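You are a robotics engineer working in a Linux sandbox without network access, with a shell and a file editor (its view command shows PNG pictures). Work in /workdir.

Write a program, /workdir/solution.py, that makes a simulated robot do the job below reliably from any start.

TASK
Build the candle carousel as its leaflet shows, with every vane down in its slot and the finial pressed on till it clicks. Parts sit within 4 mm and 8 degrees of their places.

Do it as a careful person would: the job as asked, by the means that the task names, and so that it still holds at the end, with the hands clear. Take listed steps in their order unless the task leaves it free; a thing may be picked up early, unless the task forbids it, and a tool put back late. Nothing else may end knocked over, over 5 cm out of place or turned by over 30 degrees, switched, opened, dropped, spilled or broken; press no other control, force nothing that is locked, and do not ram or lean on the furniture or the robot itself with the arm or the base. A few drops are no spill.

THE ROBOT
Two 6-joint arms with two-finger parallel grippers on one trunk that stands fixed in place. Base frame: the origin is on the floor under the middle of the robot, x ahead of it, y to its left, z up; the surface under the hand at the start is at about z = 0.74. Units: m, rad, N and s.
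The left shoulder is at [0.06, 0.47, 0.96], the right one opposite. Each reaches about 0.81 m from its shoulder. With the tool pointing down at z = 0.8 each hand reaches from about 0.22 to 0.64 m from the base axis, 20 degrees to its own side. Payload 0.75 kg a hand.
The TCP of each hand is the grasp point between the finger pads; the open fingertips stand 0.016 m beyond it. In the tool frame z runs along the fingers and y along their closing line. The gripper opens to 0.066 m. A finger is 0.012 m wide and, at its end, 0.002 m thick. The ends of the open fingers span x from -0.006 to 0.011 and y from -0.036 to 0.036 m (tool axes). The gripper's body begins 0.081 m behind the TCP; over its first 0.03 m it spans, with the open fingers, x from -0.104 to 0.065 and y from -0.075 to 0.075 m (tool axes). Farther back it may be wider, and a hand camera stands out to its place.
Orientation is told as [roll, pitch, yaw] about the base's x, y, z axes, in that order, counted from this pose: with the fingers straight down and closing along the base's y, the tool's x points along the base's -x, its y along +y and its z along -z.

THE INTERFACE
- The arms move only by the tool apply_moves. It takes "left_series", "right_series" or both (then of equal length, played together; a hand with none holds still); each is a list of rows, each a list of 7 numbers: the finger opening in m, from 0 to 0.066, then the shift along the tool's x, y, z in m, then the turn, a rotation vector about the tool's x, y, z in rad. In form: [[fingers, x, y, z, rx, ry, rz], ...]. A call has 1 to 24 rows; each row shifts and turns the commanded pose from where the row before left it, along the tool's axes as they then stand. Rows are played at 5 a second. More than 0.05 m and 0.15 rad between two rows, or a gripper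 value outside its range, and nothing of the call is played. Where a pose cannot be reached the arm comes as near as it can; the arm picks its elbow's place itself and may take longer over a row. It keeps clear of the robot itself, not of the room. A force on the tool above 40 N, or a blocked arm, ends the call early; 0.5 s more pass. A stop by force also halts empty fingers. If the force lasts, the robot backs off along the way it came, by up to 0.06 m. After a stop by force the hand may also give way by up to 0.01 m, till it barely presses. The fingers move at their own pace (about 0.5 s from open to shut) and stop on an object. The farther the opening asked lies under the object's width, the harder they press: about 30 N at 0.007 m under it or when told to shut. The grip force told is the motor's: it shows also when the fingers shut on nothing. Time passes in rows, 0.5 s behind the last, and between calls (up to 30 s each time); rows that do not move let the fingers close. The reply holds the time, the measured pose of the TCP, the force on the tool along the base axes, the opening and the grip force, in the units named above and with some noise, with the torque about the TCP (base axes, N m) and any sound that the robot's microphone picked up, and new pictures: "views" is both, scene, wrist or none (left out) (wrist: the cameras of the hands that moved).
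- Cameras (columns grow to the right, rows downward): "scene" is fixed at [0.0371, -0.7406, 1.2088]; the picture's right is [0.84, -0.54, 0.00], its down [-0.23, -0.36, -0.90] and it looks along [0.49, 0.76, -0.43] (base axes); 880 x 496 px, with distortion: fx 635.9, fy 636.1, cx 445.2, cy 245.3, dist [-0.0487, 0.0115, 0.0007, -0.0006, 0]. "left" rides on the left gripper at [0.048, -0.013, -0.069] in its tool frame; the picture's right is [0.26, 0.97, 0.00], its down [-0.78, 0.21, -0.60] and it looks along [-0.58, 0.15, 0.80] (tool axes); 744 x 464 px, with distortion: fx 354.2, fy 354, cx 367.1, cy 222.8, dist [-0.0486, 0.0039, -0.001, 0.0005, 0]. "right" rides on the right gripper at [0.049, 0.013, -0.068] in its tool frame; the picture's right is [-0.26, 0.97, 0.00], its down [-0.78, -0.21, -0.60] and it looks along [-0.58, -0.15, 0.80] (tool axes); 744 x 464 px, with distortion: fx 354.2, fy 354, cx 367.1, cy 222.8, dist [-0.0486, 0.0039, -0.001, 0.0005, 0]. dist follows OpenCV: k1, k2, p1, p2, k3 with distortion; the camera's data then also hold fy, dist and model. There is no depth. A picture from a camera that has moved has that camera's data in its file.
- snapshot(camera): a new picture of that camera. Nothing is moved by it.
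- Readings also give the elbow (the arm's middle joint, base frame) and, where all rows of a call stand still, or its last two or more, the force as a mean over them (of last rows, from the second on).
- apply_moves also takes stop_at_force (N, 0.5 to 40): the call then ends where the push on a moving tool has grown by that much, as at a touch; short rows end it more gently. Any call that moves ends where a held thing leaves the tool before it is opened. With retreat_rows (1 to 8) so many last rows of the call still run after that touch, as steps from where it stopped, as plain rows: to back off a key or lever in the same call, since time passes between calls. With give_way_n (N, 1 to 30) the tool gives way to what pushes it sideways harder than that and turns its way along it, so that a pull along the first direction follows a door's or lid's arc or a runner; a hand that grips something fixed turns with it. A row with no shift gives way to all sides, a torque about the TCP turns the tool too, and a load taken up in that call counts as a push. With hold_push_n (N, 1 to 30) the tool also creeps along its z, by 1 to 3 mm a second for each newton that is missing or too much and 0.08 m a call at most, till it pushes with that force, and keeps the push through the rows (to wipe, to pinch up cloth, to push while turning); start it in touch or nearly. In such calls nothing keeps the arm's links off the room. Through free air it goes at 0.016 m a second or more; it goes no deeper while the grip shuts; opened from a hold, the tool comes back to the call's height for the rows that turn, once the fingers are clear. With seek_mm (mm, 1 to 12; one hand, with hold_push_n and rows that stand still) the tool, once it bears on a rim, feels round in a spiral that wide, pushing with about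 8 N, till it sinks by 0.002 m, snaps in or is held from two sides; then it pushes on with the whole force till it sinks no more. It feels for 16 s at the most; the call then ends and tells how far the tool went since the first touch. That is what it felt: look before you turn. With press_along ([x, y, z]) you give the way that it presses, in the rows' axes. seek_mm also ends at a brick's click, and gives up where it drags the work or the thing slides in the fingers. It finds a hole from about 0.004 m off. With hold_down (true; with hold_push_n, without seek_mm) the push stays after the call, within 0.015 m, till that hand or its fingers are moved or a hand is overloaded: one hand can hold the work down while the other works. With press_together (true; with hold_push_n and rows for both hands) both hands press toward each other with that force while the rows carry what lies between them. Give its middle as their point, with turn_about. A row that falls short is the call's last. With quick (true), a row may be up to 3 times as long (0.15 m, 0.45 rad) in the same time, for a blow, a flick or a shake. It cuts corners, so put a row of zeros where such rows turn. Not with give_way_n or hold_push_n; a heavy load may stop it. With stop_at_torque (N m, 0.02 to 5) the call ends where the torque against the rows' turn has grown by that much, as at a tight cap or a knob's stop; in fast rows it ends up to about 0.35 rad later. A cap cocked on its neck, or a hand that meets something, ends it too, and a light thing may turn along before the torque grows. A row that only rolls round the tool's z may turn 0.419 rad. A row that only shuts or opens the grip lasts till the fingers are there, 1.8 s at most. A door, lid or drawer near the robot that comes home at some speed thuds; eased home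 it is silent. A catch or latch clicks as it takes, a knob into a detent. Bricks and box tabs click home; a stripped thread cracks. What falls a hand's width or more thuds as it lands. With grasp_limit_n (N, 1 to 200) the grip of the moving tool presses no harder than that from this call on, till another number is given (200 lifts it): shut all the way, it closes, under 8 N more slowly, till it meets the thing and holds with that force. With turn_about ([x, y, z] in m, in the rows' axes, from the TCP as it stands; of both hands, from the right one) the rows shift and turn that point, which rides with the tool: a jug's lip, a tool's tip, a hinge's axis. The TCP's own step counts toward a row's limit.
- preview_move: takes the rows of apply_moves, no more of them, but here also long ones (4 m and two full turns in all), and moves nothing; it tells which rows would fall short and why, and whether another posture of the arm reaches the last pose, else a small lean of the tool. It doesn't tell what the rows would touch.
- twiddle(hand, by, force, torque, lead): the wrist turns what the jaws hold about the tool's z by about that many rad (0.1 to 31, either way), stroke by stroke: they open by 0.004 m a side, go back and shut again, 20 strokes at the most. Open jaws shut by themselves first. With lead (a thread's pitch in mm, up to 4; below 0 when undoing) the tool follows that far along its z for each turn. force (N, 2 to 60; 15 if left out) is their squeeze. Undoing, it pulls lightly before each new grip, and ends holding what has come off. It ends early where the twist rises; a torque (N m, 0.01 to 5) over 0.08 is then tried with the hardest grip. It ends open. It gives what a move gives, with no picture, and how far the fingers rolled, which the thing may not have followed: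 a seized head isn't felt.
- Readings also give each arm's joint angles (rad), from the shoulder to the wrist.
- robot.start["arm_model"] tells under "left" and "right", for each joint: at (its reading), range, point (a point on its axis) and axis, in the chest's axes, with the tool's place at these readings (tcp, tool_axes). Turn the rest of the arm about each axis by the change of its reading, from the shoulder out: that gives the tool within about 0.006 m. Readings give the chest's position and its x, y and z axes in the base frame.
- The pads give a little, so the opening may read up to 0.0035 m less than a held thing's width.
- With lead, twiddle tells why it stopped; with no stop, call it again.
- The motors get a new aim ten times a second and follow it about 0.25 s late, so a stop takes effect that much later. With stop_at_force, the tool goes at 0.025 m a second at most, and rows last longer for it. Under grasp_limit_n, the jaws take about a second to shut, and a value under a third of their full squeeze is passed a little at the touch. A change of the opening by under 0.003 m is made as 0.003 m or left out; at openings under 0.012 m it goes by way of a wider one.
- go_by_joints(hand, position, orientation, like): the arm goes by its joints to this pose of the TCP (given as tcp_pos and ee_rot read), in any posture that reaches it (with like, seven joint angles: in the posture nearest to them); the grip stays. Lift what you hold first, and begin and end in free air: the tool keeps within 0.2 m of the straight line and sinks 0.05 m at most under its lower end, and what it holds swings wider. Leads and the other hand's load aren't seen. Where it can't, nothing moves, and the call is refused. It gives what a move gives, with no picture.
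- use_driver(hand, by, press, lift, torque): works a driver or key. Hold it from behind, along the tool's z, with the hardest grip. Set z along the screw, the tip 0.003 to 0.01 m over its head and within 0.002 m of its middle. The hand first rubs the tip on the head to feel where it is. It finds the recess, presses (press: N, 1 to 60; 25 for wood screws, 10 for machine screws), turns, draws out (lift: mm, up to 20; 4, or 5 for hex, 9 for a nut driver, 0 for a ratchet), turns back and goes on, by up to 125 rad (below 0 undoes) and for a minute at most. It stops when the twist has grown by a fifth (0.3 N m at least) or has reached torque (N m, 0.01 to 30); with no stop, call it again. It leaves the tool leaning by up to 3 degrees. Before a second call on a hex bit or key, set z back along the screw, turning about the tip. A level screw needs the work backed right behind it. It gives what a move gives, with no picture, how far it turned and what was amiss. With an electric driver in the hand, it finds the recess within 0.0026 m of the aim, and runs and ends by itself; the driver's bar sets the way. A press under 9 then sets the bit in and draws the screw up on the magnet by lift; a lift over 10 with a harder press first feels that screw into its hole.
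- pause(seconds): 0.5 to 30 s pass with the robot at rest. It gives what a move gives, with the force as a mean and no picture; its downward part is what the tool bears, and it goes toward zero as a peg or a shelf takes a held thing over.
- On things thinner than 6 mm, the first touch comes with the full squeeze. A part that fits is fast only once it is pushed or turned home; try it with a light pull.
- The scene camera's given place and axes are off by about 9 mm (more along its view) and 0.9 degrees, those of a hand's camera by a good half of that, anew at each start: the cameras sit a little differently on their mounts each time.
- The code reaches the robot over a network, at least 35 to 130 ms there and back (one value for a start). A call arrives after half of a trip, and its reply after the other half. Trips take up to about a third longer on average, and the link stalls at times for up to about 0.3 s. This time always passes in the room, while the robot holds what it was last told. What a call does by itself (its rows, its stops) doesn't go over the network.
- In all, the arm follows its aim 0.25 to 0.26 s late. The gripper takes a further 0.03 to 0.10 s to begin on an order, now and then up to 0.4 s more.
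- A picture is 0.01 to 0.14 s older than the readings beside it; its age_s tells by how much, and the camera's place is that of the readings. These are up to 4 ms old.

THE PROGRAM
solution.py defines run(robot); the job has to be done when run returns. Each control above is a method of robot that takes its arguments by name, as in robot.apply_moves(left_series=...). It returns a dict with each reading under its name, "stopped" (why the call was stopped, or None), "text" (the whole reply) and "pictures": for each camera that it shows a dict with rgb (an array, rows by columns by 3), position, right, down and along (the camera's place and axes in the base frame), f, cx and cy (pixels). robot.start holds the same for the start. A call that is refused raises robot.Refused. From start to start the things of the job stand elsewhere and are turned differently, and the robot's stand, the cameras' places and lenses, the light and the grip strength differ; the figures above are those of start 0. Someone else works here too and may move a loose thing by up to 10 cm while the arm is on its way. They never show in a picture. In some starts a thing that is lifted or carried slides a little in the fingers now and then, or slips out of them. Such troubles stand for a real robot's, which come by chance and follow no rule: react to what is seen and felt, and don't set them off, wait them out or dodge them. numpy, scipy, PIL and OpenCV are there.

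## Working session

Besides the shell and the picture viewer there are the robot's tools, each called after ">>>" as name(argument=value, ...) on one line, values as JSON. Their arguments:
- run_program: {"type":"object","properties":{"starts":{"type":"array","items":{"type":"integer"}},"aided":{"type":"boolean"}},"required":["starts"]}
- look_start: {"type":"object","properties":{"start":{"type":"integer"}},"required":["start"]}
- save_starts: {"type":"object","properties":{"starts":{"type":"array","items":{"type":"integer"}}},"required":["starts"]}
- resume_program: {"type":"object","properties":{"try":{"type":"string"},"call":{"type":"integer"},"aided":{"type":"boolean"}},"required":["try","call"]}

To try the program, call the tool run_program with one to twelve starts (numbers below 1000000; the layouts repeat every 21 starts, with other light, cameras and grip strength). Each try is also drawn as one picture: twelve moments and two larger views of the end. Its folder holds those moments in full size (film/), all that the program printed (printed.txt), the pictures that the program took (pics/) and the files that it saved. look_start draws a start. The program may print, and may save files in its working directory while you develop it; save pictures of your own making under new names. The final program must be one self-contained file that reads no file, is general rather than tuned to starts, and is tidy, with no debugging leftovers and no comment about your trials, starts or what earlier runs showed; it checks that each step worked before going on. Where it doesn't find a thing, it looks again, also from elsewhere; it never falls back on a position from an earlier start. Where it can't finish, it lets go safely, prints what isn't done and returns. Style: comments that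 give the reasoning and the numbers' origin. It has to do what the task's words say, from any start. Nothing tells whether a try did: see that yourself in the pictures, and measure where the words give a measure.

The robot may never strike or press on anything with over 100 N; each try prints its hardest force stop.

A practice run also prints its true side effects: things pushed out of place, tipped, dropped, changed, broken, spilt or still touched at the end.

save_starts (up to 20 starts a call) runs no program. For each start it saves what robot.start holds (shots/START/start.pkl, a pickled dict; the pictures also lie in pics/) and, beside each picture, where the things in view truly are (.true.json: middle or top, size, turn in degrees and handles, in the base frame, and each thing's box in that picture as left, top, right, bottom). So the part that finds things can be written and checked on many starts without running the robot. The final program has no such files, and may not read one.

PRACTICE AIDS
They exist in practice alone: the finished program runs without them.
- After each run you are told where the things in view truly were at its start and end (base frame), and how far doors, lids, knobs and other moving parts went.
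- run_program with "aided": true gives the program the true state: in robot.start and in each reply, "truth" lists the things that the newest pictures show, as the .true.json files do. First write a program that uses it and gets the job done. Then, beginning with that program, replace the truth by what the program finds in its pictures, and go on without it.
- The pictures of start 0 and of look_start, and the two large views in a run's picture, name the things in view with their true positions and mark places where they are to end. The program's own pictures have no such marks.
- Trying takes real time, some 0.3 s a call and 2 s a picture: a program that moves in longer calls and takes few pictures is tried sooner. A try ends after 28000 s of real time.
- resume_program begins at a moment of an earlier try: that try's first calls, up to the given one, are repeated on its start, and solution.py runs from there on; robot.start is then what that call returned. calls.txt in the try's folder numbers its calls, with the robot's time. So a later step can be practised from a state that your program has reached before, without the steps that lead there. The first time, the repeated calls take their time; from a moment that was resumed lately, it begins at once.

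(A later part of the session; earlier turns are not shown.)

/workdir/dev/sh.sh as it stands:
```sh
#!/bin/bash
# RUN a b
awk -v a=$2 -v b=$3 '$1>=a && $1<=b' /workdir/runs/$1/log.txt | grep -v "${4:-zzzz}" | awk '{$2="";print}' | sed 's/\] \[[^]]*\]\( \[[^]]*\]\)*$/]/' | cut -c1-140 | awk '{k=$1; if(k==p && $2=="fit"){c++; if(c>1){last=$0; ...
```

```bash
cd /workdir; dev/sh.sh 030_start65 560 670; cat src/35_parts.py
```

```text
563  settle l 4 0.50 [ 0.4 -0.1 -0.8]
565  fit l 2 hub 0.66/379 d0.0 platter 0.88/382 d0.6 rel [ 1.7 4.8 168.9 -1.8 0.7 31.2]
566  sink 9.9 [ 0. -1. -4.8] F [ 7.8 -9.1 4.3]
568  fit l 2 hub 0.65/380 d0.1 platter 0.85/376 d0.4 rel [ 1.9 6. 164.1 -2.3 0.5 31. ]
569  sink -5.9 [0. 1.4 4.2] F [ 2.1 -2.3 0.2]
575  settle l 6 0.40 [-0.2 -0.1 0.8]
577  fit l 2 hub 0.65/382 d0.1 platter 0.88/370 d0.7 rel [ -0.5 -5.2 170.1 -0.5 0.9 31.1]
580  settle l 3 0.48 [0.3 0.2 0.8]
582  fit l 2 hub 0.64/381 d0.0 platter 0.86/360 d0.6 rel [ -1.5 -3.6 170.1 2.3 -0.2 32.4]
584  settle l 2 0.45 [0.2 0. 0.4]
586  fit l 2 hub 0.66/381 d0.0 platter 0.86/357 d0.1 rel [ -0.5 -4.5 169.8 4.7 -0.7 31.6]
587  sink 10.8 [-0.7 0.9 -6.1] F [ 3. -4.3 4. ]
589  fit l 2 hub 0.65/384 d0.2 platter 0.85/339 d0.7 rel [ -1.7 -6.1 163.5 4.3 -0.3 32.4]
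590  sink -6.5 [-0.3 0.9 2.6] F [-6.4 5.8 -6. ]
591  straight l [-0.2 -0.2 -1.2] F [ 4.1 -2.9 0.4] o 53.3
591  settle l 0 0.34 [-0.2 -0.1 0.8]
593  fit l 2 hub 0.64/380 d0.2 platter 0.69/367 d1.4 rel [ 0.3 2.8 171.7 1.3 -0.3 30.5]
599  settle l 6 0.43 [-0.3 -0.2 -0.4]
601  fit l 2 hub 0.64/382 d0.1 platter 0.88/359 d1.5 rel [ 3.5 4.5 168.4 -1.2 1.6 30. ]
609  settle l 8 0.39 [0.2 0.1 0.4]
611  fit l 2 hub 0.65/384 d0.0 platter 0.87/385 d3.1 rel [ 1. 4.8 170.8 -2.7 1.6 29.2]
612  sink 11.8 [ 0.1 0.3 -5.7] F [-2.5 3.3 -1.3]
614  fit l 2 hub 0.65/383 d0.0 platter 0.85/369 d0.3 rel [ -0.9 4.4 165.2 -3.5 1.3 28.1]
615  sink -4.8 [-0.3 0.2 5.4] F [-8.4 8.3 -5.7]
623  settle l 8 0.58 [-0. -0.3 0.6]
625  fit l 2 hub 0.65/382 d0.0 platter 0.87/358 d2.6 rel [ -0.6 -4.4 169. -2.2 1.1 27.9]
627  settle l 2 0.48 [ 0.2 -0.1 -0.8]
629  fit l 2 hub 0.64/382 d0.0 platter 0.86/355 d0.9 rel [ -2.1 -4.8 168. 0.3 -0.5 29.2]
635  settle l 6 0.37 [0. 0.1 1.3]
637  fit l 2 hub 0.64/377 d0.2 platter 0.84/359 d0.3 rel [ -0.3 -3.6 170.9 1.8 -1.1 32. ]
638  sink 11.9 [-0.8 0.1 -7.1] F [-5.2 4.1 1.4]
640  fit l 2 hub 0.63/380 d0.5 platter 0.85/332 d0.4 rel [ -0.9 -5.9 163.8 0.6 -0.1 32.3]
641  sink -6.2 [-0.2 0.4 0.9] F [-5.2 4.1 -4.2]
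643  settle l 2 0.46 [-0.1 0.1 -1.1]
645  fit l 2 hub 0.64/378 d0.1 platter 0.84/338 d2.4 rel [ -1.5 -6.1 166. 3.2 -0.4 31. ]
649  settle l 4 0.30 [ 0.1 0.1 -0.2]
651  fit l 2 hub 0.64/379 d0.0 platter 0.82/354 d3.2 rel [ -1.6 -6.5 166.3 5.8 -1.2 30.1]
656  settle l 5 0.43 [0.1 0.2 1. ]
658  fit l 2 hub 0.63/375 d0.1 platter 0.80/365 d0.8 rel [ -0.1 -4.5 170.1 7.1 -1.8 31.1]
659  sink 11.1 [-1. -1.5 -5.4] F [ 2.2 -3.3 2. ]
661  fit l 2 hub 0.18/369 d2.5 platter 0.34/357 d4.5 rel [ 2.5 -2. 169.1 3.8 1.1 31.5]
661  fit l 2 hub 0.73/290 d0.0 platter 0.36/377 d2.7 rel [ 3. -0.4 173.1 -10.8 13.9 30.9]
  ..661  fit l 2 hub 0.74/290 d0.1 platter 0.58/391 d2.3 rel [ 8.2 10.2 171.4 -14.2 16.7 29.4]
662  sink -3.0 [2.3 0.2 4.8] F [ 7.7 -5.7 1.8]
663  straight l [-0.3 -0.4 -0.5] F [ 3.8 -2. 0.5] o 53.3
663  TROUBLE the hub does not go on ['bring', 'run', 'enter']
663  mount hub left [ 0. 0. 146.3] tilt 55
# ---------------------------------------------------------------------------------------------
# The kit and the gripper, in millimetres as measured in calibrated pictures. A part's z axis
# points up when it is mounted, and its origin is the middle of the face that it rests on then.
# ---------------------------------------------------------------------------------------------

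def peg(radius, foot, top, at=(0, 0, 0), colour=CREAM):
    return Turned(colour, [(0, foot), (radius, foot), (radius, top - 2.1), (radius - 1.35, top), (0, top)], at, 1.2)


def slot_rim(T):
    return apply(T, np.array([[-4.9, -2.3, 0], [4.9, -2.3, 0], [4.9, 2.3, 0], [-4.9, 2.3, 0]]))


POST_PLACES = circle(82, 16, n=2, start=90 * DEG)
CUP_PLACES = circle(84, 18, n=4, start=45 * DEG)
TREE_PLACES = circle(36, 5, n=3)
SLOT_PLACES = turn(2, np.arange(6) * 60 * DEG) @ shift([17, 0, 22])

BASE = Shape(
    Turned(WALNUT, [(0, 0), (105.9, 0), (105.9, 12), (101.9, 16), (0, 16)], step=2),
    Turned(BRASS, [(0, 16), (8, 16), (8, 19), (0, 19)]), peg(2.8, 19, 42, colour=STEEL),
    *[peg(4.05, 16, 32, (x, y, 0)) for x, y, _ in POST_PLACES],
    *[Turned(BRASS, [(0, 16), (15, 16), (15, 18), (9.6, 18), (9.6, 30), (6.7, 30), (6.7, 18)], (x, y, 0))
      for x, y, _ in CUP_PLACES])
PLATTER = Shape(
    Turned(WHITE, [(3, 5), (3, 0), (54, 0), (54, 5), (0, 5)]),
    Turned(ORANGE, [(0, 5), (9, 5), (9, 33.3), (4, 39.4), (0, 39.4)]),
    Turned(STEEL, [(0, 39.4), (3, 39.4), (3, 162), (1, 165), (0, 165)]),
    *[peg(2.95, 5, 15.2, (x, y, 0)) for x, y, _ in TREE_PLACES])
TREE = Shape(
    Turned(ORANGE, [(3.2, 8), (3.2, 0), (8.4, 0), (8.4, 12), (0, 12)]),
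    Turned(GREEN, [(0, 12), (13, 12), (13, 20.8), (7.5, 27.9), (10.4, 27.9), (5, 39.9), (7.4, 39.9), (.6, 56), (0, 56)]))
POST = Shape(Turned(ORANGE, [
    (4.3, 10), (4.3, 0), (12, 0), (12, 17), (7, 23.7), (9.4, 33.3), (7.5, 49.6), (7.5, 99.8), (9.5, 110), (7, 117),
    (10, 121), (10, 125), (3.9, 125), (3.9, 137.1), (1.9, 140), (0, 140)]))
BEAM = Shape(
    Solid(WALNUT, box((-11, 11), (-95, 95), (0, 10))),
    *[Hole(WALNUT, circle(4.6, 10, (0, y))) for y in (-82, 0, 82)],
    *[Hole(WALNUT, circle(4.6, 0, (0, y))[::-1], -EZ) for y in (-82, 0, 82)])
TAPER = Shape(Turned(RED, [(0, 0), (6.4, 0), (6.4, 64), (2, 72), (0, 72)]))
HUB = Shape(
    Solid(RED, np.vstack([circle(31.2, z, n=6, start=30 * DEG) for z in (0, 22)])), peg(3, 22, 30),
    *[Hole(RED, slot_rim(T)) for T in SLOT_PLACES])
BLADE = shift([0, 0, 11.9]) @ turn(0, 28 * DEG)
BLADE_OUTLINE = np.array([(11.2, 4.9), (71, 18.2), (75.6, 16.8), (85, 5.8), (86.7, 2)])
VANE = Shape(
    Solid(CREAM, box((-4.5, 13.7), (-3.1, 3.1), (0, 17.7))),
    Solid(CREAM, np.vstack([box((-4.65, 4.65), (-2.05, 2.05), (0, -11.5)), box((-3.5, 3.5), (-1, 1), (-13.1,))])),
    Solid(CREAM, apply(BLADE, np.vstack([box((x,), (-w, w), (-1.1, 1.1)) for x, w in BLADE_OUTLINE]))))
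FINIAL = Shape(Turned(BRASS, [
    (3.3, 8), (3.3, 0), (7.1, 0), (7.1, 9), (5.2, 20), (9.1, 25.5), (9.1, 34.4), (3.3, 39.4), (.4, 48.2), (0, 48.2)],
    step=1.2))
# The mat, the racks for vanes and tapers and the pegs for the posts are one piece with the base, and share its frame.
RACKS = Shape(
    *[Solid(ORANGE, box((x - 12, x + 12), (160, 340), (0, 16)), 2) for x in (-185, -35)],
    Solid(ORANGE, box((-200, -170), (-340, -150), (0, 14)), 2), *[peg(4.05, 0, 16, (-110, y, 0)) for y in (-170, -230)])
MAT_MIDDLE, MAT_HALVES = np.array([-38, 0, 0]) * MM, (185 * MM, 366 * MM)

# One finger when shut. Its inner face leans away from the tip by 0.1 mm for each mm.
FINGER_TIP = box((-2, 8), (0, 1.5), (16,))
FINGER_MIDDLE = box((-19, 16.9), (4.7, 22.1), (-30,))
FINGER_ROOT = np.vstack([box((-28, 30), (6, 29), (-52,)), box((-23, 23), (5, 30), (-74,))])
FINGERS = [Shape(Solid(BLACK, np.vstack([FINGER_TIP, FINGER_MIDDLE]) * [1, side, 1]),
                 Solid(BLACK, np.vstack([FINGER_MIDDLE, FINGER_ROOT]) * [1, side, 1], 3)) for side in (1, -1)]
# Rail, motor, bracket, its case, wrist; the hand camera comes last, as it doesn't hide its own view.
PALM_BOXES = [((-39, 26), (-77, 77), (-100, -72)), ((-42, 20), (-46, 46), (-138, -100)),
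              ((-70, -42), (-24, 24), (-138, -114)), ((-118, -70), (-26, 26), (-139, -92)),
              ((-27, 27), (-27, 27), (-228, -138)), ((26, 66), (-30, 30), (-94, -64))]
PALM = Shape(*[Solid(BLACK, box(*b), 4) for b in PALM_BOXES], feelers=512)
# Upper arm and forearm, in the frames after the second and third joint.
LINKS = {1: Shape(Solid(BLACK, box((-25, 80), (-45, 45), (170, 325)), 8), feelers=128),
         2: Shape(Solid(BLACK, box((-25, 25), (-35, 35), (-25, 290)), 8), feelers=128)}


def finger_poses(T, opening):
    return [(finger, T @ shift(np.multiply.outer(opening, side / 2 * EY))) for finger, side in zip(FINGERS, (1, -1))]
```

```bash
cd /workdir; dev/sh.sh 030_start65 520 562; cat dev/showm.py | head -30; ./py dev/showm.py 030_start65 565 577 586
```

```text
525  fit l 2 hub 0.65/379 d0.1 platter 0.90/371 d1.0 rel [ 1.3 0.4 176.6 0. -0.2 30.1]
525  fit l 2 platter 0.90/379 [-0.5 -0.4 0. -0.1 0.2 0. ]
  ..525  fit l 2 hub 0.65/380 d0.0 platter 0.86/375 d0.7 rel [ 1.3 0.4 176.5 0.1 -0.2 29.6]
526  straight l [0. 0. 1.9] F [-3.7 4.2 -3.1] o 53.3
534  settle l 8 1.01 [ 0.2 -0.4 3.7]
536  fit l 2 hub 0.66/379 d0.0 platter 0.86/369 d0.9 rel [ 0.4 0.5 172.4 0.3 0.2 29.7]
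537  sink 13.4 [ 1.5 -1.4 -0.2] F [-4.2 2.5 5. ]
539  fit l 2 hub 0.65/378 d0.0 platter 0.86/373 d0.6 rel [ 0.4 0.5 172.2 1. -0.1 29.6]
540  sink -3.0 [-1.9 2.7 0.1] F [-2.9 3.2 -1.8]
548  settle l 8 1.51 [ 0.7 -1.2 2.9]
550  fit l 2 hub 0.65/379 d0.0 platter 0.88/380 d0.5 rel [ 0.4 1.3 172.1 1.5 -0.7 29.7]
557  settle l 7 0.41 [ 0.3 -0.2 0.4]
559  fit l 2 hub 0.65/377 d0.0 platter 0.74/377 d0.2 rel [ 0.6 2.9 169.7 0.3 -0.3 30.1]
from harness import *
from tools import overlay,sheet
def loadm(run,n): return undump('/workdir/runs/%s/m_%04d.pkl'%(run,n))
if __name__=='__main__':
    run=sys.argv[1];ims=[];lab=[];full='f' in sys.argv
    for n in [int(a) for a in sys.argv[2:] if a.isdigit()]:
        views,bodies,things,T,b0,sp=loadm(run,n)
        if len(bodies)>1:
            P=[b.pose(views[0].stances) for b in bodies];print(n,mm(between(P[1],P[0])))
        for v in views:
            b=bodies[0];c=v.project(apply(b.pose(v.stances),np.array([[0,0,0.]])))[0].astype(int);c=np.clip(c,(150,110),(594,354))
            ims.append(overlay(v,bodies,T,1 if full else 2.3,box=[0,0,744,464] if full else [c[0]-150,c[1]-110,c[0]+150,c[1]+110],gain=1.4));lab.append('%d %s'%(n,v.hand))
    sheet(ims,2,labels=lab)
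565 [  1.69   4.81 168.91  -1.78   0.69  31.15]
577 [ -0.49  -5.22 170.12  -0.53   0.91  31.06]
586 [ -0.53  -4.48 169.76   4.74  -0.66  31.61]
```

View /workdir/v/a.png

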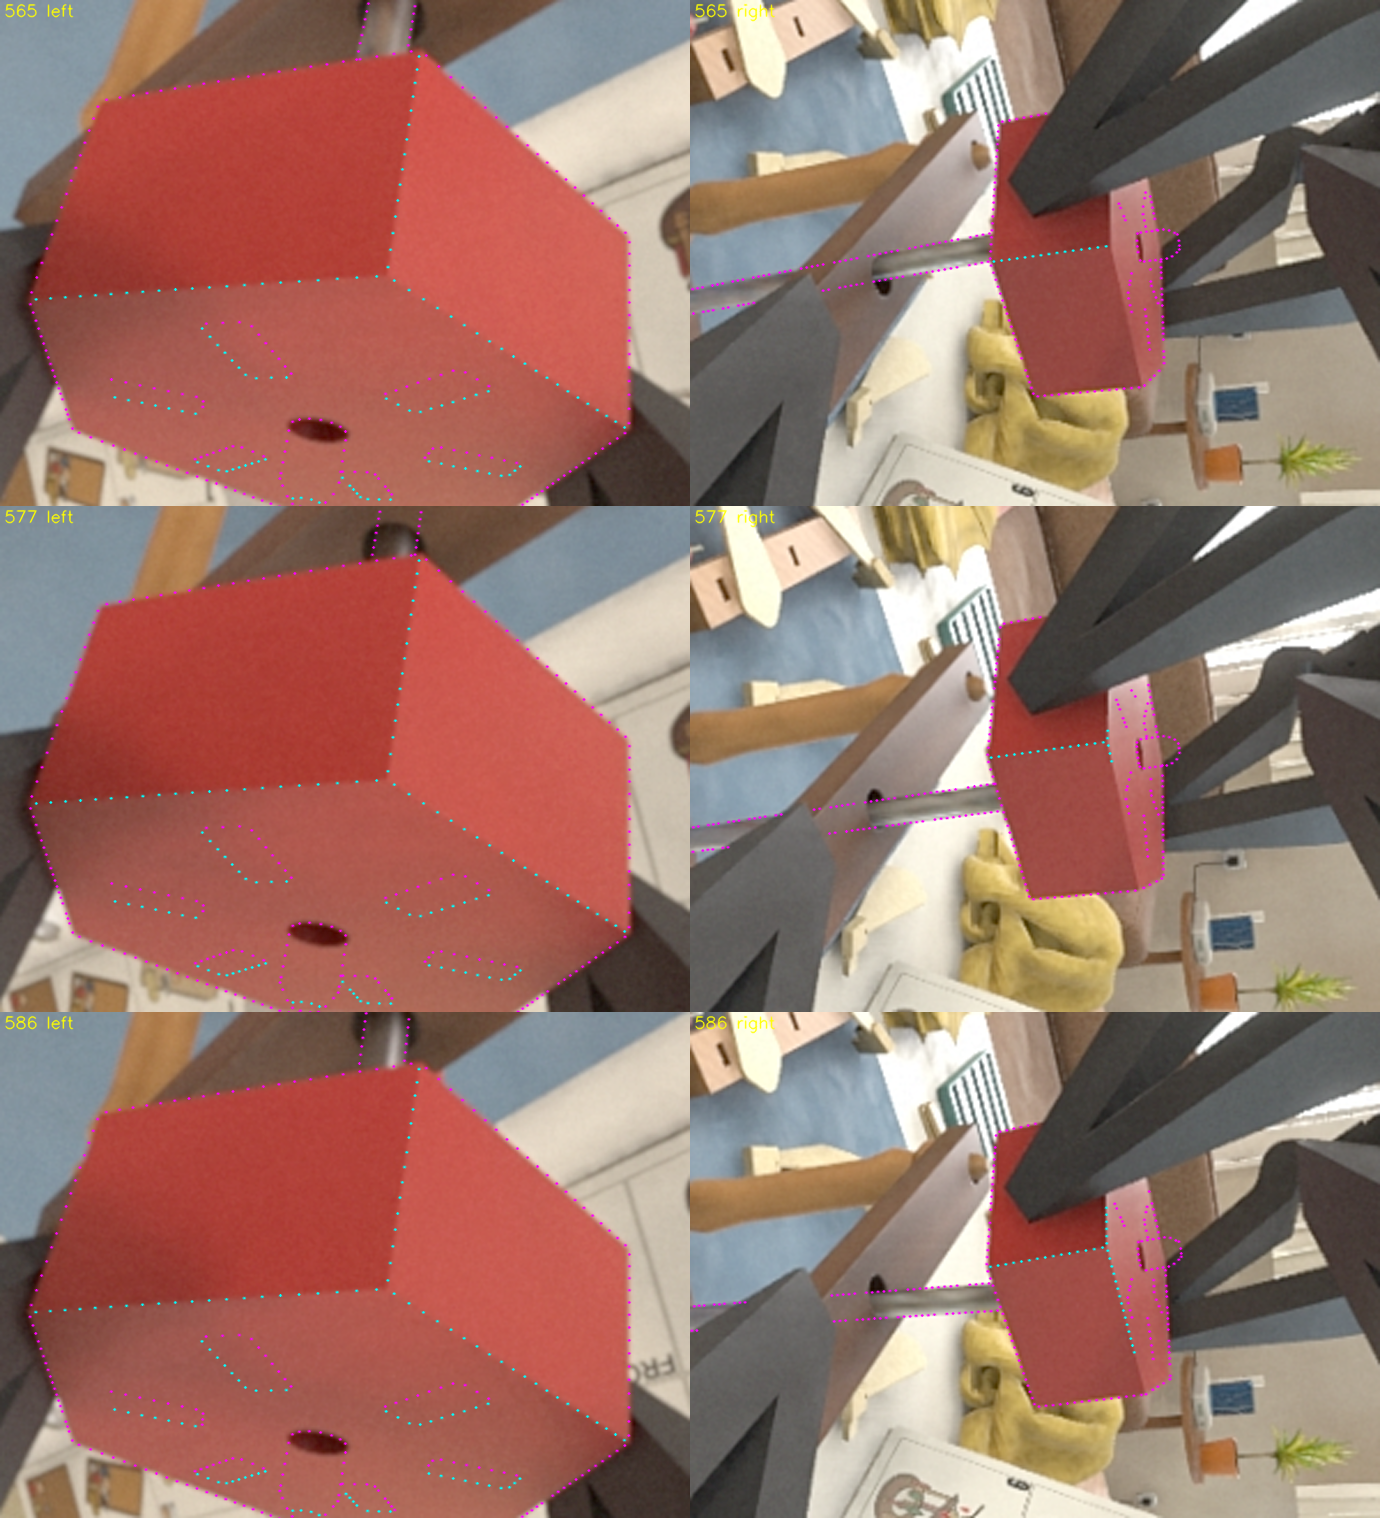

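```bash
cd /workdir; grep -o "hub [0-9.]* \[[^]]*\] up [-0-9.]*" runs/030_start65/log.txt | head -3; grep -n "hub" runs/030_start65/log.txt | awk '$2>44 && $2<526' | cut -c1-170 | head -40; cat src/56_kinds.py
```

```text
hub 0.98 [ 456.9 -284.9  770.1] up -1.00
312: 484 1107  pick hub right [ 456.9 -284.9  770.1] up [ 0. -0. -1.] w 54.0 cost 0.3 tilt 0 skew 0 at [ 0.  0. 13.]
314: 489 1122    fit r 1 hub 0.93/132 [-0.3 -0.3 -0.2  1.5  0.4 -0.2]
315: 489 1122    fit r 1 hub 0.99/132 [-0.1  0.1 -0.   0.9  0.3 -0.1]
316: 491 1124    fit r 2 hub 0.96/276 [ 0.8 -0.5  0.3 -2.5 -1.1  0.6] [-0.4 -0.  -0.1]
317: 491 1124    fit r 1 hub 1.00/145 [ 0.  -0.   0.  -0.2 -0.   0. ]
322: 497 1137    fit r 1 hub 1.00/153 [-0.3 -0.1  0.  -0.  -0.  -0. ]
325: 503 1152    fit l 2 hub 0.78/375 [ 0.1 -0.   0.1  0.   0.1 -0. ] [0.6 0.4 2.5]
327: 509 1171    fit l 3 hub 0.72/596 [-0.  -0.  -0.  -0.1 -0.1  0. ] [ 0.1 -0.5  0.1] [ 0.5 -0.2  2.5]
333: 517 1185    fit l 2 hub 0.76/362 [-0.4 -0.2  0.1 -0.  -0.1 -0.1] [0.3 0.3 2.8]
334: 517 1185  mount hub left [  0.    0.  146.3] tilt 30
335: 525 1210    fit l 2 hub 0.65/379 d0.1 platter 0.90/371 d1.0 rel [  1.3   0.4 176.6   0.   -0.2  30.1] [0.4 0.  2.5]
337: 525 1210    fit l 2 hub 0.65/380 d0.0 platter 0.86/375 d0.7 rel [  1.3   0.4 176.5   0.1  -0.2  29.6] [0.4 0.  2.4]
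def turned(height, axis, *degrees, x=0.):
    """Turns about an axis through a point at that height (mm) in a part."""
    centre = shift([x * MM, 0, height * MM])
    return list(centre @ turn(axis, np.array(degrees) * DEG) @ inv(centre))


VANE_FLIP, = turned(11.9, 0, 180)
# A vane may lie rolled any way round its blade, and with either end first.
VANE_LIKES = [flip @ roll for flip in turned(11.9, 2, 0, 180, x=41) for roll in turned(11.9, 0, *range(0, 360, 30))][1:]
KINDS = {kind.name: kind for kind in (
    Kind('base', BASE, 1, 2, turned(0, 2, 90), fixed=True),
    Kind('racks', RACKS, 1, 1, fixed=True),
    Kind('post', POST, 2, 0, turned(70, 0, 180)),
    Kind('taper', TAPER, 4, 0, turned(36, 0, 180)),
    Kind('platter', PLATTER, 1, 3, turned(0, 2, 30, 60, 90)),
    Kind('hub', HUB, 1, 6, turned(11, 2, 30) + turned(11, 0, 180)),
    Kind('beam', BEAM, 1, 2, turned(5, 1, 90) + list(shift(np.outer((14, -14), MM * EY)))),
    Kind('tree', TREE, 3, 0, turned(28, 0, 180)),
    Kind('finial', FINIAL, 1, 0, turned(22, 0, 180)),
    Kind('vane', VANE, 6, 1, VANE_LIKES))}
```

```bash
cd /workdir; ./py dev/showm.py 030_start65 489 491; cp v/a.png v/b.png; grep -h -o "hub [0-9.]* \[[^]]*\] up [-0-9.]*" runs/0{26,29,30}_start*/log.txt | awk '{print $2,$(NF-2),$NF}' | sort -k3 -n | head -8
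```

```text
0.98 770.1] -1.00
0.96 747.7] 0.96
0.96 747.3] 0.97
0.98 747.1] 0.97
0.96 746.2] 0.98
0.98 746.6] 0.98
0.98 747.2] 0.98
0.87 744.8] 1.00
```

View /workdir/v/b.png

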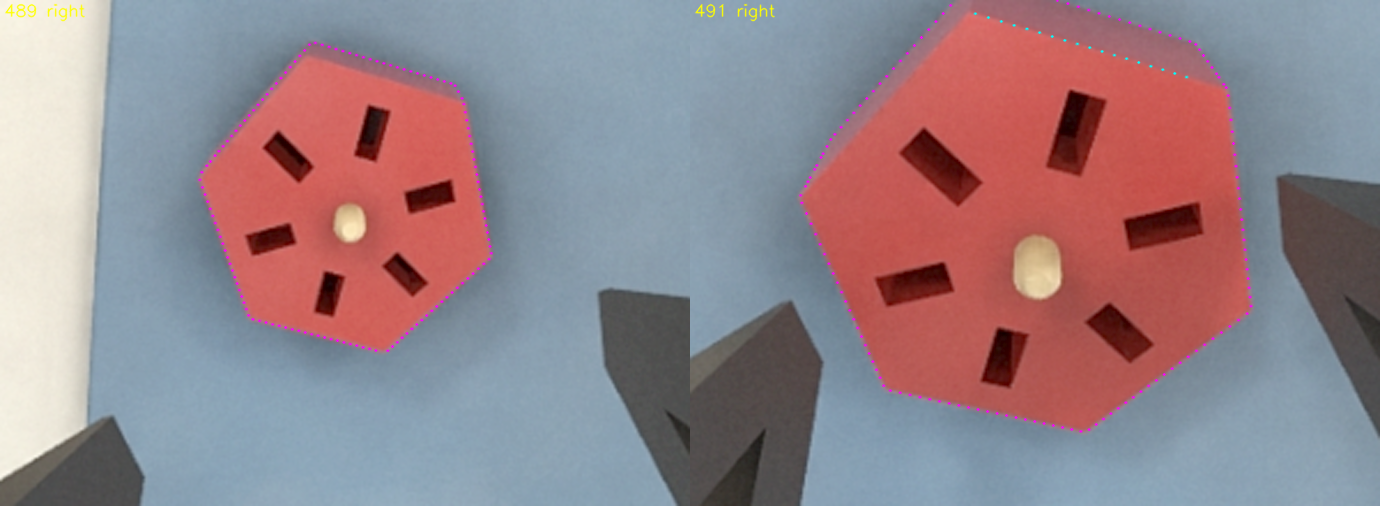

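```bash
cd /workdir; cat dev/lowers.py; grep -h " mounted vane\| NOT mounted" runs/0{29,30}_start*/log.txt | sed 's/.*mounted//; s/[][]/ /g' | awk '{print $1,$4}' | sort -k2 -n | tail -12 | tr '\n' ';'; echo; dev/sh.sh 030_start67 345 378; dev/sh.sh 030_start69 320 338
```

```text
import sys,glob,re
import numpy as np
for f in sorted(sum([glob.glob('/workdir/runs/%s_start*/log.txt'%r) for r in sys.argv[1:]],[])):
    L=open(f).read().splitlines();i=0
    while i<len(L):
        m=re.search(r' mount (\w+) \w+ \[(.*?)\]',L[i]);i+=1
        if not m: continue
        kind=m.group(1);seat=np.array(m.group(2).split(),float);ev=[];n=L[i-1].split()[0];w=''
        while i<len(L) and not re.search(r'mounted|TROUBLE| mount ',L[i]):
            l=L[i];i+=1
            if 'rel [' in l and ' %s '%kind in l:
                r=np.array(l.split('rel [')[1].split(']')[0].split(),float);e=('g',r[2]-seat[2],np.hypot(r[3],r[4]))
                if ev and ev[-1][0]=='g': ev[-1]=e
                else: ev.append(e)
            elif ' sink ' in l: ev.append(('s',float(l.split()[3])))
            elif ' straight ' in l: ev.append(('L',));w=l.split()[-1] if not w else w
            elif ' fingers ' in l: ev.append(('F',))
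        end=L[i] if i<len(L) else ''
        s=' '.join('%.1f/%.0f'%e[1:] if e[0]=='g' else 's%.0f'%e[1] if e[0]=='s' else e[0] for e in ev)
        s=s.split(' F')[0]
        k=re.search(r's\d+ (\S+) L (\S+) s\d.*',s)
        if k and kind!='finial': print(f.split('/')[-2][2:].replace('_start','/'),n,kind,'w',w,k.group(0),'=>',' '.join(end.split()[2:7])[:40] if 'TROUBLE' in end or 'NOT' in end else 'ok')
vane 1.;vane 1.;vane 1.;vane 1.;vane 1.1;vane 1.1;vane 1.2;vane 1.3;vane 1.4;vane 1.4;taper 1.8;vane 1.9;
348  settle l 5 0.24 [ 0.2 -0.1 0. ]
350  fit l 2 beam 0.89/231 d0.1 base 0.92/214 d0.2 rel [ 1. -0.5 160.3 -0.2 0.8 -180. ]
358  settle l 8 0.51 [-0.3 0.2 -0.9]
360  fit l 2 beam 0.91/224 d0.1 base 0.94/216 d0.2 rel [ 0.2 -0.3 159.4 0.4 -1.3 179.8]
361  sink 9.4 [ 0.7 0.2 -7.5] F [ 17.1 -13.3 4.2]
363  fit l 2 beam 0.86/192 d0.7 base 0.92/222 d0.4 rel [ 0.7 0.1 151.2 -0.7 4.6 -179.8]
364  straight l [ 0.3 -1.7 10.2] F [-9.4 8.7 -1.5] o 21.0
366  fit l 2 beam 0.41/200 d1.3 base 0.82/219 d1.1 rel [ -0.1 -1.6 147.9 1.6 2.4 178.3]
366  fit l 2 beam 0.89/177 d2.1 base 0.92/185 d2.4 rel [ -0.5 -0.7 149.1 0.3 -8.3 179.5]
367  straight l [ 1.9 -3.2 14.8] F [ 4.5 -4.6 6.8] o 21.0
369  fit l 2 beam 0.33/205 d1.2 base 0.88/176 d0.5 rel [ 1.8 -3.3 150.4 -5.8 3. 178. ]
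369  fit l 2 beam 0.59/172 d2.2 base 0.86/174 d0.5 rel [ 3.1 -2.3 148.3 -2.1 -9.2 179.7]
  ..369  fit l 2 beam 0.88/177 d0.0 base 0.84/182 d0.8 rel [ 1.9 -2.5 148.8 -2.5 -7.8 179.5]
370  straight l [ 1.4 -2.8 19.4] F [ 0.9 -1.3 8.2] o 21.0
372  fit l 2 beam 0.33/208 d1.1 base 0.87/171 d0.8 rel [ 2.7 -3.5 150.2 -5.2 4.1 177.7]
372  fit l 2 beam 0.83/185 d1.6 base 0.86/169 d0.4 rel [ 3.4 -4. 148.4 3.7 8.5 -179.7]
373  straight l [ 3.9 -6.9 24.6] F [13.7 -9.4 13.4] o 21.0
375  fit l 2 beam 0.20/222 d1.2 base 0.88/129 d1.0 rel [ 4.5 -7.1 149.9 -5.5 2.2 179.7]
375  fit l 2 beam 0.80/187 d2.9 base 0.90/131 d0.8 rel [ 4.4 -6.4 149.3 -1.2 -8.4 179.7]
  ..375  fit l 2 beam 0.85/186 d0.1 base 0.86/129 d1.9 rel [ 3.2 -4.4 149. -1.8 -7.5 179.3]
376  straight l [-0.5 -0.2 5.8] F [0.6 0.7 0.4] o 21.0
377  straight l [0.9 0.5 0.6] F [ 8.5 -5.5 1. ] o 21.0
377  TROUBLE the beam does not go down ['bring', 'run', 'lower']
377  mount beam left [ 0. 0. 141.] tilt 41
321  settle l 8 0.40 [-0.1 0.3 0.3]
323  fit l 2 beam 0.91/229 d0.1 base 0.92/54 d0.6 rel [ 0.8 -0.2 160.9 -0.9 0.2 -179.9]
324  sink 10.9 [ -1.4 0.3 -10.1] F [ 2.2 -0.9 -1.6]
326  fit l 2 beam 0.89/209 d0.8 base 0.93/55 d0.2 rel [ -0.8 0.2 151.6 -2.5 4.9 -179.8]
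327  straight l [ 0.9 -2.3 8. ] F [ 4.8 -3. 4.1] o 21.0
329  fit l 2 beam 0.70/186 d1.9 base 0.92/51 d0.2 rel [ 1.7 -2. 148.9 -0.5 -7.4 179.8]
329  fit l 2 beam 0.83/178 d0.1 base 0.93/56 d0.1 rel [ 1.6 -1.7 148.9 -0.3 -7.5 179.8]
330  straight l [ 1.4 -2.8 11.1] F [ 7.5 -3.8 6.7] o 21.0
332  fit l 2 beam 0.31/192 d0.3 base 0.95/51 d0.5 rel [ 2.2 -3.9 147.1 -0.8 -1.9 179.8]
332  fit l 2 beam 0.59/162 d1.2 base 0.92/55 d0.7 rel [ 2.1 -2.4 148.3 2.1 10. -177.8]
  ..332  fit l 2 beam 0.79/163 d1.1 base 0.96/55 d0.5 rel [ 1.9 -0.5 149. -0.1 7.6 -179.7]
333  straight l [ 4.7 -3.3 26.1] F [ 1.4 -0.3 15.6] o 21.0
335  fit l 2 beam 0.75/181 d1.7 base 0.96/53 d0.8 rel [ 5.8 -6.3 156.9 -3.5 2.3 179.4]
336  straight l [-1.7 1. -1.4] F [-4.5 3. -2.7] o 21.0
337  straight l [-0.5 0.6 -2.4] F [-2.1 0.7 -4.7] o 21.0
337  TROUBLE the beam does not go down ['bring', 'run', 'lower']
337  handover left [401.9 -97. 889.4] w 22.0 at [ 0. 50.8 5.6]
```

```bash
cd /workdir; cat src/60_rig.py | sed -n 1,260p
```

```text
# ---------------------------------------------------------------------------------------------
# Driving the soft arms
# ---------------------------------------------------------------------------------------------

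OPEN = .066
JOINT_SIGNS = {'left': np.array([-1, 1, 1, -1, 1, -1]), 'right': np.ones(6)}


def read_joints(reply, hand):
    """The joint angles; the TCP's place, which is read more finely, sharpens them."""
    q = np.delete(reply[hand + '_joint angles'], 2) * JOINT_SIGNS[hand]
    T, told, J = forward(hand, q), read_pose(reply, hand), jacobian(hand, q)
    weighted = J.T / np.array([.1 * MM] * 3 + [.0012] * 3) ** 2
    return q + np.linalg.solve(weighted @ J + np.eye(6) / .0005 ** 2,
                               weighted @ np.r_[told[:3, 3] - T[:3, 3], rotvec(told @ inv(T))])


def gravity_levers(hand, q):
    """Roughly the torque (kg m) with which the arm's own weight turns each joint."""
    frames = link_frames(hand, q)
    levers = np.zeros(6)
    for last, mass, place in ((1, .8, (.02, 0, .2)), (2, .8, (0, 0, .15)), (5, 1., (-.02, 0, .09))):
        centre = apply(frames[last], np.array(place))
        for j in range(last + 1):
            levers[j] -= mass * cross(frames[j][:3, JOINT_AXES[j]], centre - frames[j][:3, 3])[2]
    return levers


class Arm:
    """Book-keeping for one arm. Joint angles are as read; `aim` is what the motors were told.

    Friction holds each joint until its aim is some way ahead of it. That lead is the sag under
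    the arm's weight plus or minus the play, and a joint lands off it by the scatter. The
    figures come from step responses; what they miss is learnt as the arm moves."""

    SAG = np.array([0, -.030, -.009, -.03, -.05, 0])
    PLAY = np.array([.003, .0106, .0055, .002, .0035, .004])
    PLAY_BY_LOAD = np.array([0, .0105, 0, 0, 0, 0])
    SCATTER = np.array([.0009, .002, .0025, .003, .0025, .0035])
    STIFFNESS = np.array([43, 265, 227, 78, 37, 10.])   # N m for each radian of lead

    def __init__(self, hand, calibration):
        self.hand, self.calibration = hand, calibration
        self.grip, self.stance, self.gains = OPEN, None, []
        self.aim, self.command, self.aim_known = None, None, False
        self.learnt = {1: np.zeros(6), -1: np.zeros(6)}

    @property
    def offsets(self):
        return self.calibration.offsets[self.hand]

    def lead(self, q, way=0):
        """How far ahead the aim must be to move each joint up (1), down (-1) or hold it (0)."""
        load = gravity_levers(self.hand, q)
        return (self.SAG * load + way * (self.PLAY + self.PLAY_BY_LOAD * abs(load))
                + (1 + way) / 2 * self.learnt[1] + (1 - way) / 2 * self.learnt[-1])

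    def learn(self, end, ways):
        """Correct the leads by how a move has ended. A free move ends within 6 mm and 17 mrad; beyond
        that the arm has met something, or the robot has cut rows short, and the aim is in doubt."""
        miss = between(forward(self.hand, end), forward(self.hand, self.stance.q))
        self.aim_known &= bool(norm(miss[:3]) < 6 * MM and norm(miss[3:]) < .017)
        for way, learnt in self.learnt.items() if self.aim_known else ():
            learnt[:] = np.clip(learnt + (ways == way) * .2 * np.clip(end - self.stance.q, -.005, .005), -.008, .008)

    def take_aim(self, aim, known):
        self.aim, self.command, self.aim_known = aim, forward(self.hand, aim), known

    def rows(self, aims):
        """The rows that lead from the present aim through the given ones."""
        rows = []
        for aim in np.clip(aims, JOINT_LOW + .002, JOINT_HIGH - .002):
            step = between(self.command, forward(self.hand, aim))
            parts = int(max(norm(step[:3]) / .045, norm(step[3:]) / .135)) + 1
            for T in forward(self.hand, np.linspace(self.aim, aim, parts + 1)[1:]):
                # Rows are rounded on their way. Each makes up for the last, or the errors would add up.
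                step = between(self.command, T)
                step = np.r_[step[:3].round(4), step[3:].round(3)]
                rows.append([float(self.grip)] + step.tolist())
                self.command = self.command @ twist(step)
            self.aim = np.array(aim)
        return rows

    def aims(self, path):
        """Aims that make the joints run along a path, and the way that each has gone last."""
        aims, way, turned_at = [], np.zeros(6), self.stance.q
        for q, ahead in zip(path, np.vstack([path[1:], path[-1:]])):
            # A joint is driven once it has a noticeable way to go, here or in the next row.
            driven = abs(ahead - turned_at) > .0004
            way = np.where(driven, np.sign(ahead - turned_at), way)
            turned_at = np.where(driven, q, turned_at)
            aims.append(np.where(way, q + self.lead(q, way), self.aim))
        return aims, way

    def smoothed(self, aims, way):
        """The robot renews its motors' aims only once they are 1 mm or 9 mrad off, and then with a
        jerk. Short steps keep the jerks small, and a quiver of the last joint keeps them coming."""
        steps = np.vstack([np.linspace(a, b, int(abs(b - a).max() / .004) + 2)[1:] for a, b in zip([self.aim] + aims, aims)])
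        steps[:-1, 5] += .012 * way * (-1) ** np.arange(len(steps) - 1, 0, -1)
        return steps


class Trouble(Exception):
    """Something didn't go as planned; the step is taken up again from what is seen then. A
    trouble that a new try is unlikely to mend weighs more."""

    def __init__(self, text, weight=1):
        super().__init__(text)
        self.weight = weight


class Rig:
    """Both arms and their cameras, in the calibrated frame."""

    def __init__(self, robot):
        self.robot, self.calibration, self.snaps = robot, Calibration(), 0
        self.arms = {hand: Arm(hand, self.calibration) for hand in HANDS}
        self.note(robot.start)
        for arm in self.arms.values():
            arm.take_aim(arm.stance.q + arm.lead(arm.stance.q), False)

    def listen(self, reply):
        self.snaps += any(word in str(reply.get('heard')) for word in ('snap', 'click'))
        return reply

    def note(self, reply):
        self.reply = self.listen(reply)
        for hand, arm in self.arms.items():
            q = read_joints(reply, hand)
            arm.stance = Stance(hand, q, reply[hand + '_opening'], self.calibration.tool(hand, q))

    @property
    def stances(self):
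        return {hand: arm.stance for hand, arm in self.arms.items()}

    def tool(self, hand):
        return self.arms[hand].stance.T

    def joints(self, hand):
        return self.arms[hand].stance.q + self.calibration.offsets[hand]

    def fix_aim(self, hand):
        """Rows only change the aim; where it isn't known, this sets it to hold the arm as it is."""
        arm = self.arms[hand]
        if not arm.aim_known:
            aim = arm.stance.q + arm.lead(arm.stance.q)
            T = forward(hand, aim)
            angles = Rotation.from_matrix((T @ POINTING_DOWN)[:3, :3]).as_euler('xyz')
            try:
                self.note(self.robot.go_by_joints(hand=hand, position=T[:3, 3].tolist(), orientation=angles.tolist(),
                                                  like=list(self.reply[hand + '_joint angles'])))
                arm.take_aim(aim, not self.reply['stopped'])
            except self.robot.Refused:
                pass

    def play(self, aims, **options):
        """Send aims to one hand or both; it is a trouble if they don't run to their end."""
        rows = {hand: self.arms[hand].rows(aims[hand]) for hand in aims}
        count = max(map(len, rows.values()))
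        rows = {h: r + [[float(self.arms[h].grip)] + [0.] * 6] * (count - len(r)) for h, r in rows.items()}
        for k in range(0, count, 24):
            try:
                self.note(self.robot.apply_moves(**{h + '_series': r[k:k + 24] for h, r in rows.items()}, **options))
                fault = self.reply['stopped'] or next(
                    (line for line in self.reply['text'].splitlines() if 'short' in line or 'reach' in line), None)
            except self.robot.Refused as refusal:
                fault = 'a move was refused (%s)' % refusal
            if fault:
                # The robot then goes on from where it has got to.
                for hand in rows:
                    self.arms[hand].take_aim(self.arms[hand].stance.q, False)
                raise Trouble(fault)

    def follow(self, paths, learn=True, fine=False):
        """Run along paths of true joint angles; then take the lead off, or the joints creep on."""
        aims, ways, ends = {}, {}, {}
        for hand, path in paths.items():
            self.fix_aim(hand)
            arm, path = self.arms[hand], path - self.calibration.offsets[hand]
            (aims[hand], ways[hand]), ends[hand] = arm.aims(path), path[-1]
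            aims[hand] += [aims[hand][-1], np.where(ways[hand], path[-1] + arm.lead(path[-1]), arm.aim)]
            if fine:
                aims[hand] = arm.smoothed(aims[hand], ways[hand][5] or 1)
        self.play(aims)
        for hand in paths if learn else ():
            self.arms[hand].learn(ends[hand], ways[hand])

    def straight(self, hand, goal, step, **options):
        """Move the tool along a straight line, in steps that shorten towards its end."""
        start = self.tool(hand)
        way = between(start, goal)
        count = max(norm(way[:3]), .15 * norm(way[3:])) / step
        path = inverse(hand, blend(start, goal, np.sin(np.linspace(0, np.pi / 2, int(1.5 * count) + 3)[1:])))
        if abs(np.diff(np.vstack([self.joints(hand), path]), axis=0)).max() > .7:
            raise Trouble('the arm cannot follow a straight line here')
        self.follow({hand: path}, **options)

    def arc(self, hand, point):
        """How a point on the tool moves for each radian of the shoulder."""
        return jacobian(hand, self.joints(hand), apply(self.tool(hand), point))[:3, 1]

    def settle(self, hand, goal, point, within, tries, height=1., lever=.012):
        """Correct the last millimetres till a point on the tool is at its place; gives what is left.

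        Each correction drives only those joints that gain more than their own scatter costs.
        Errors along the shoulder's arc count by the factor `height`, turns by `lever`."""
        arm, errors = self.arms[hand], [np.inf] * 3
        for attempt in range(tries + 1):
            T, arc = self.tool(hand), unit(self.arc(hand, point))
            scale = np.diag([1, 1, 1, lever, lever, lever])
            scale[:3, :3] -= (1 - height) * np.outer(arc, arc)
            error = scale @ np.r_[apply(goal, point) - apply(T, point), rotvec(goal @ inv(T))]
            errors.append(norm(error))
            # A large error that three corrections haven't lessened means that something is in the way.
            if errors[-1] < within or attempt == tries or min(errors[-3:]) > max(2.5 * MM, .7 * errors[-4]):
                return errors[-1]
            J = scale @ jacobian(hand, self.joints(hand), apply(T, point))
            chosen = np.array(list(itertools.product((0, 1), repeat=6)))[1:]
            Jc = J * chosen[:, None]
            steps = np.linalg.solve(Jc.transpose(0, 2, 1) @ Jc + 1e-4 * np.eye(6), (error @ Jc)[..., None])[..., 0]
            costs = norm(error - steps @ J.T) ** 2 + .7 * (norm(Jc * arm.SCATTER) ** 2).sum(1)
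            self.follow({hand: self.joints(hand) + np.outer((.5, 1), steps[costs.argmin()])}, fine=True)

    def sink(self, hand, point, depth, **options):
        """Lower a point on the tool by the shoulder alone, so that no other joint's scatter comes in."""
        fractions = np.linspace(0, 1, int(abs(depth) / (1.5 * MM)) + 3)[1:]
        turns = np.outer(fractions, np.eye(6)[1] * -depth / self.arc(hand, point)[2])
        self.follow({hand: self.joints(hand) + turns}, fine=True, **options)

    def press(self, hand, goal, point, force):
        """Push a point on the tool straight down. An aim that simply lay below it would push the soft
        arm sideways too; so each joint is given the lead that makes its own share of the force."""
        self.fix_aim(hand)
        arm, q = self.arms[hand], inverse(hand, goal)
        J = jacobian(hand, q, apply(goal, point))
        way = -np.sign(np.linalg.inv(J)[:, 2]) * (force > 0)
        aim = q - arm.offsets + arm.lead(q, way) - force * J[2] / arm.STIFFNESS
        self.play({hand: list(np.linspace(arm.aim, aim, 8)[1:]) + [aim] * 3})

    def fingers(self, hand, opening, **options):
        arm = self.arms[hand]
        arm.grip = float(np.clip(opening, 0, OPEN))
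        self.play({hand: [arm.aim] * 2}, **options)
        return arm.stance.opening

    def look(self, *hands):
        return [self.view(hand, self.listen(self.robot.snapshot(camera=hand))['pictures'][hand]) for hand in hands]

    def view(self, hand, picture):
        gains = self.arms[hand].gains
        guess = np.median(gains, 0) if gains else finger_gain(picture['rgb'])
        if (gain := mat_gain(picture['rgb'], guess)) is not None:
            gains.append(gain)
        return View(picture, hand, self.stances, self.calibration.eyes, gains[-1] if gains else guess)
```

```bash
cd /workdir; ./py dev/showm.py 030_start67 360 363 372; grep -n "pick beam\|mount beam\|handover" runs/030_start67/log.txt | awk '$2<900' | cut -c1-150;  python dev/lowers.py 029 030 | grep beam | cut -c1-200
```

```text
360 [  0.16  -0.32 159.44   0.44  -1.27 179.83]
363 [   0.69    0.12  151.24   -0.66    4.62 -179.83]
372 [   3.36   -3.96  148.43    3.68    8.53 -179.67]
170: 270  618  pick beam left [269.1 -65.1 746. ] up [0. 0. 1.] w 22.0 cost 3.9 tilt 15 skew 0 at [ 0.  25.8  7.9]
182: 287  664  mount beam left [  0.   0. 141.] tilt 15
221: 377  864  mount beam left [  0.   0. 141.] tilt 41
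290: 530 1142  mount beam left [  0.   0. 141.] tilt 70
343: 643 1351  mount beam left [  0.   0. 141.] tilt 73
408: 810 1716  pick beam left [543.5 247.5 755.1] up [ 0. -0.  1.] w 22.0 cost 1.4 tilt 30 skew 0 at [-0.  24.5  5.9]
415: 817 1747  pick beam left [547.2 249.9 751.3] up [-0.  -0.1  1. ] w 22.0 cost 2.3 tilt 18 skew 0 at [ 0.  26.1  7.8]
426: 829 1771  mount beam left [  0.   0. 141.] tilt 23
9/42 351 beam w 20.7 s11 35.1/2 L 20.1/1 s11 11.7/4 s-8 L 19.0/0 s-3 19.1/1 s-3 18.9/0 s10 18.0/1 s-3 18.0/1 s9 17.6/1 s-3 19.3/1 s10 17.5/1 s-3 L => TROUBLE the beam does not
9/42 505 beam w 21.0 s11 38.2/1 L 19.2/1 s10 11.4/1 L 0.9/1 => ok
9/49 301 beam w 21.6 s8 34.7/2 L 18.7/0 s10 5.7/2 L -0.1/1 => ok
9/53 396 beam w 20.9 s10 36.5/1 L 18.7/0 s10 10.2/2 L 0.2/0 => ok
9/55 619 beam w 20.7 s11 38.8/1 L 19.9/0 s11 10.5/1 L 0.5/0 => ok
9/56 327 beam w 21.1 s10 37.5/1 L 18.4/1 s9 7.9/2 L 0.3/1 => ok
9/57 306 beam w 21.3 s11 34.0/1 L 20.4/1 s11 8.7/1 L 0.3/0 => ok
9/58 453 beam w 21.3 s12 39.0/17 L 17.8/1 s9 15.8/0 s-4 19.4/2 s10 12.6/3 s-7 19.1/4 s10 15.2/1 s-5 19.5/3 s10 11.3/6 L 0.8/1 => ok
9/59 267 beam w 21.4 s10 37.6/1 L 20.2/0 s11 9.7/1 L 0.6/1 => ok
9/60 287 beam w 21.3 s8 38.4/2 L 20.4/0 s11 6.2/2 L -0.5/1 => ok
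9/61 466 beam w 21.4 s10 35.7/1 L 21.2/1 s12 6.8/1 L -0.8/1 => ok
9/62 292 beam w 20.9 s10 37.1/1 L 19.9/1 s11 13.2/3 s-7 20.4/1 s11 15.8/1 s-4 19.7/1 s11 15.6/1 s-4 19.9/1 s11 15.7/1 s-4 19.2/1 s10 12.1/4 L 2.1/2 L 1.4/2 => ok
0/64 426 beam w 20.6 s10 36.7/2 L 19.2/0 s10 9.5/0 L -0.2/0 => ok
0/65 277 beam w 21.4 s14 37.3/2 L 19.3/0 s10 5.5/1 L -0.1/1 => ok
0/66 258 beam w 21.3 s9 35.5/1 L 20.7/0 s12 9.3/1 L -0.1/0 => ok
0/67 377 beam w 21.0 s11 36.2/3 L 20.5/1 s12 17.5/1 s-3 20.7/1 s12 17.6/2 s-3 19.8/1 s11 17.6/1 s-3 19.6/1 s11 17.6/2 s-3 19.5/1 s10 8.5/8 L 8.4/8 L 7.3/9 L 7.0/8 L 4.9/9 L L => TROUBLE the beam does 
0/67 643 beam w 21.0 s10 38.2/3 L 19.1/1 s10 13.6/2 s-6 19.8/2 s11 13.9/3 s-6 19.0/1 s10 14.0/3 s-6 18.4/1 s9 13.8/2 s-6 18.9/1 s10 13.6/2 s-6 20.5/1 s12 9.2/4 L 7.2/7 L 5.1/7 L 6.8/7 L L => TROUBLE t
0/67 829 beam w 20.8 s10 35.1/2 L 19.4/1 s10 5.6/2 L -0.2/1 => ok
0/68 338 beam w 21.4 s10 37.9/1 L 18.9/0 s10 9.9/1 L -0.4/0 => ok
0/69 274 beam w 20.7 s11 35.1/4 L 19.8/1 s11 14.9/4 s-5 19.9/1 s11 10.6/6 L 7.9/8 L 8.0/8 L 15.9/4 L L => TROUBLE the beam does not
0/69 354 beam w 21.0 s10 33.7/2 L 18.7/0 s10 8.6/2 L 0.0/1 => ok
0/71 310 beam w 21.2 s14 34.1/3 L 18.2/1 s9 10.0/2 L -0.3/0 => ok
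0/72 403 beam w 21.4 s11 33.9/1 L 19.0/0 s10 8.1/1 L -0.3/1 => ok
0/73 308 beam w 21.5 s11 36.1/2 L 20.0/1 s11 9.1/2 L -0.1/0 => ok
0/75 353 beam w 21.4 s10 35.1/2 L 20.1/1 s11 12.2/2 L -0.4/1 => ok
```

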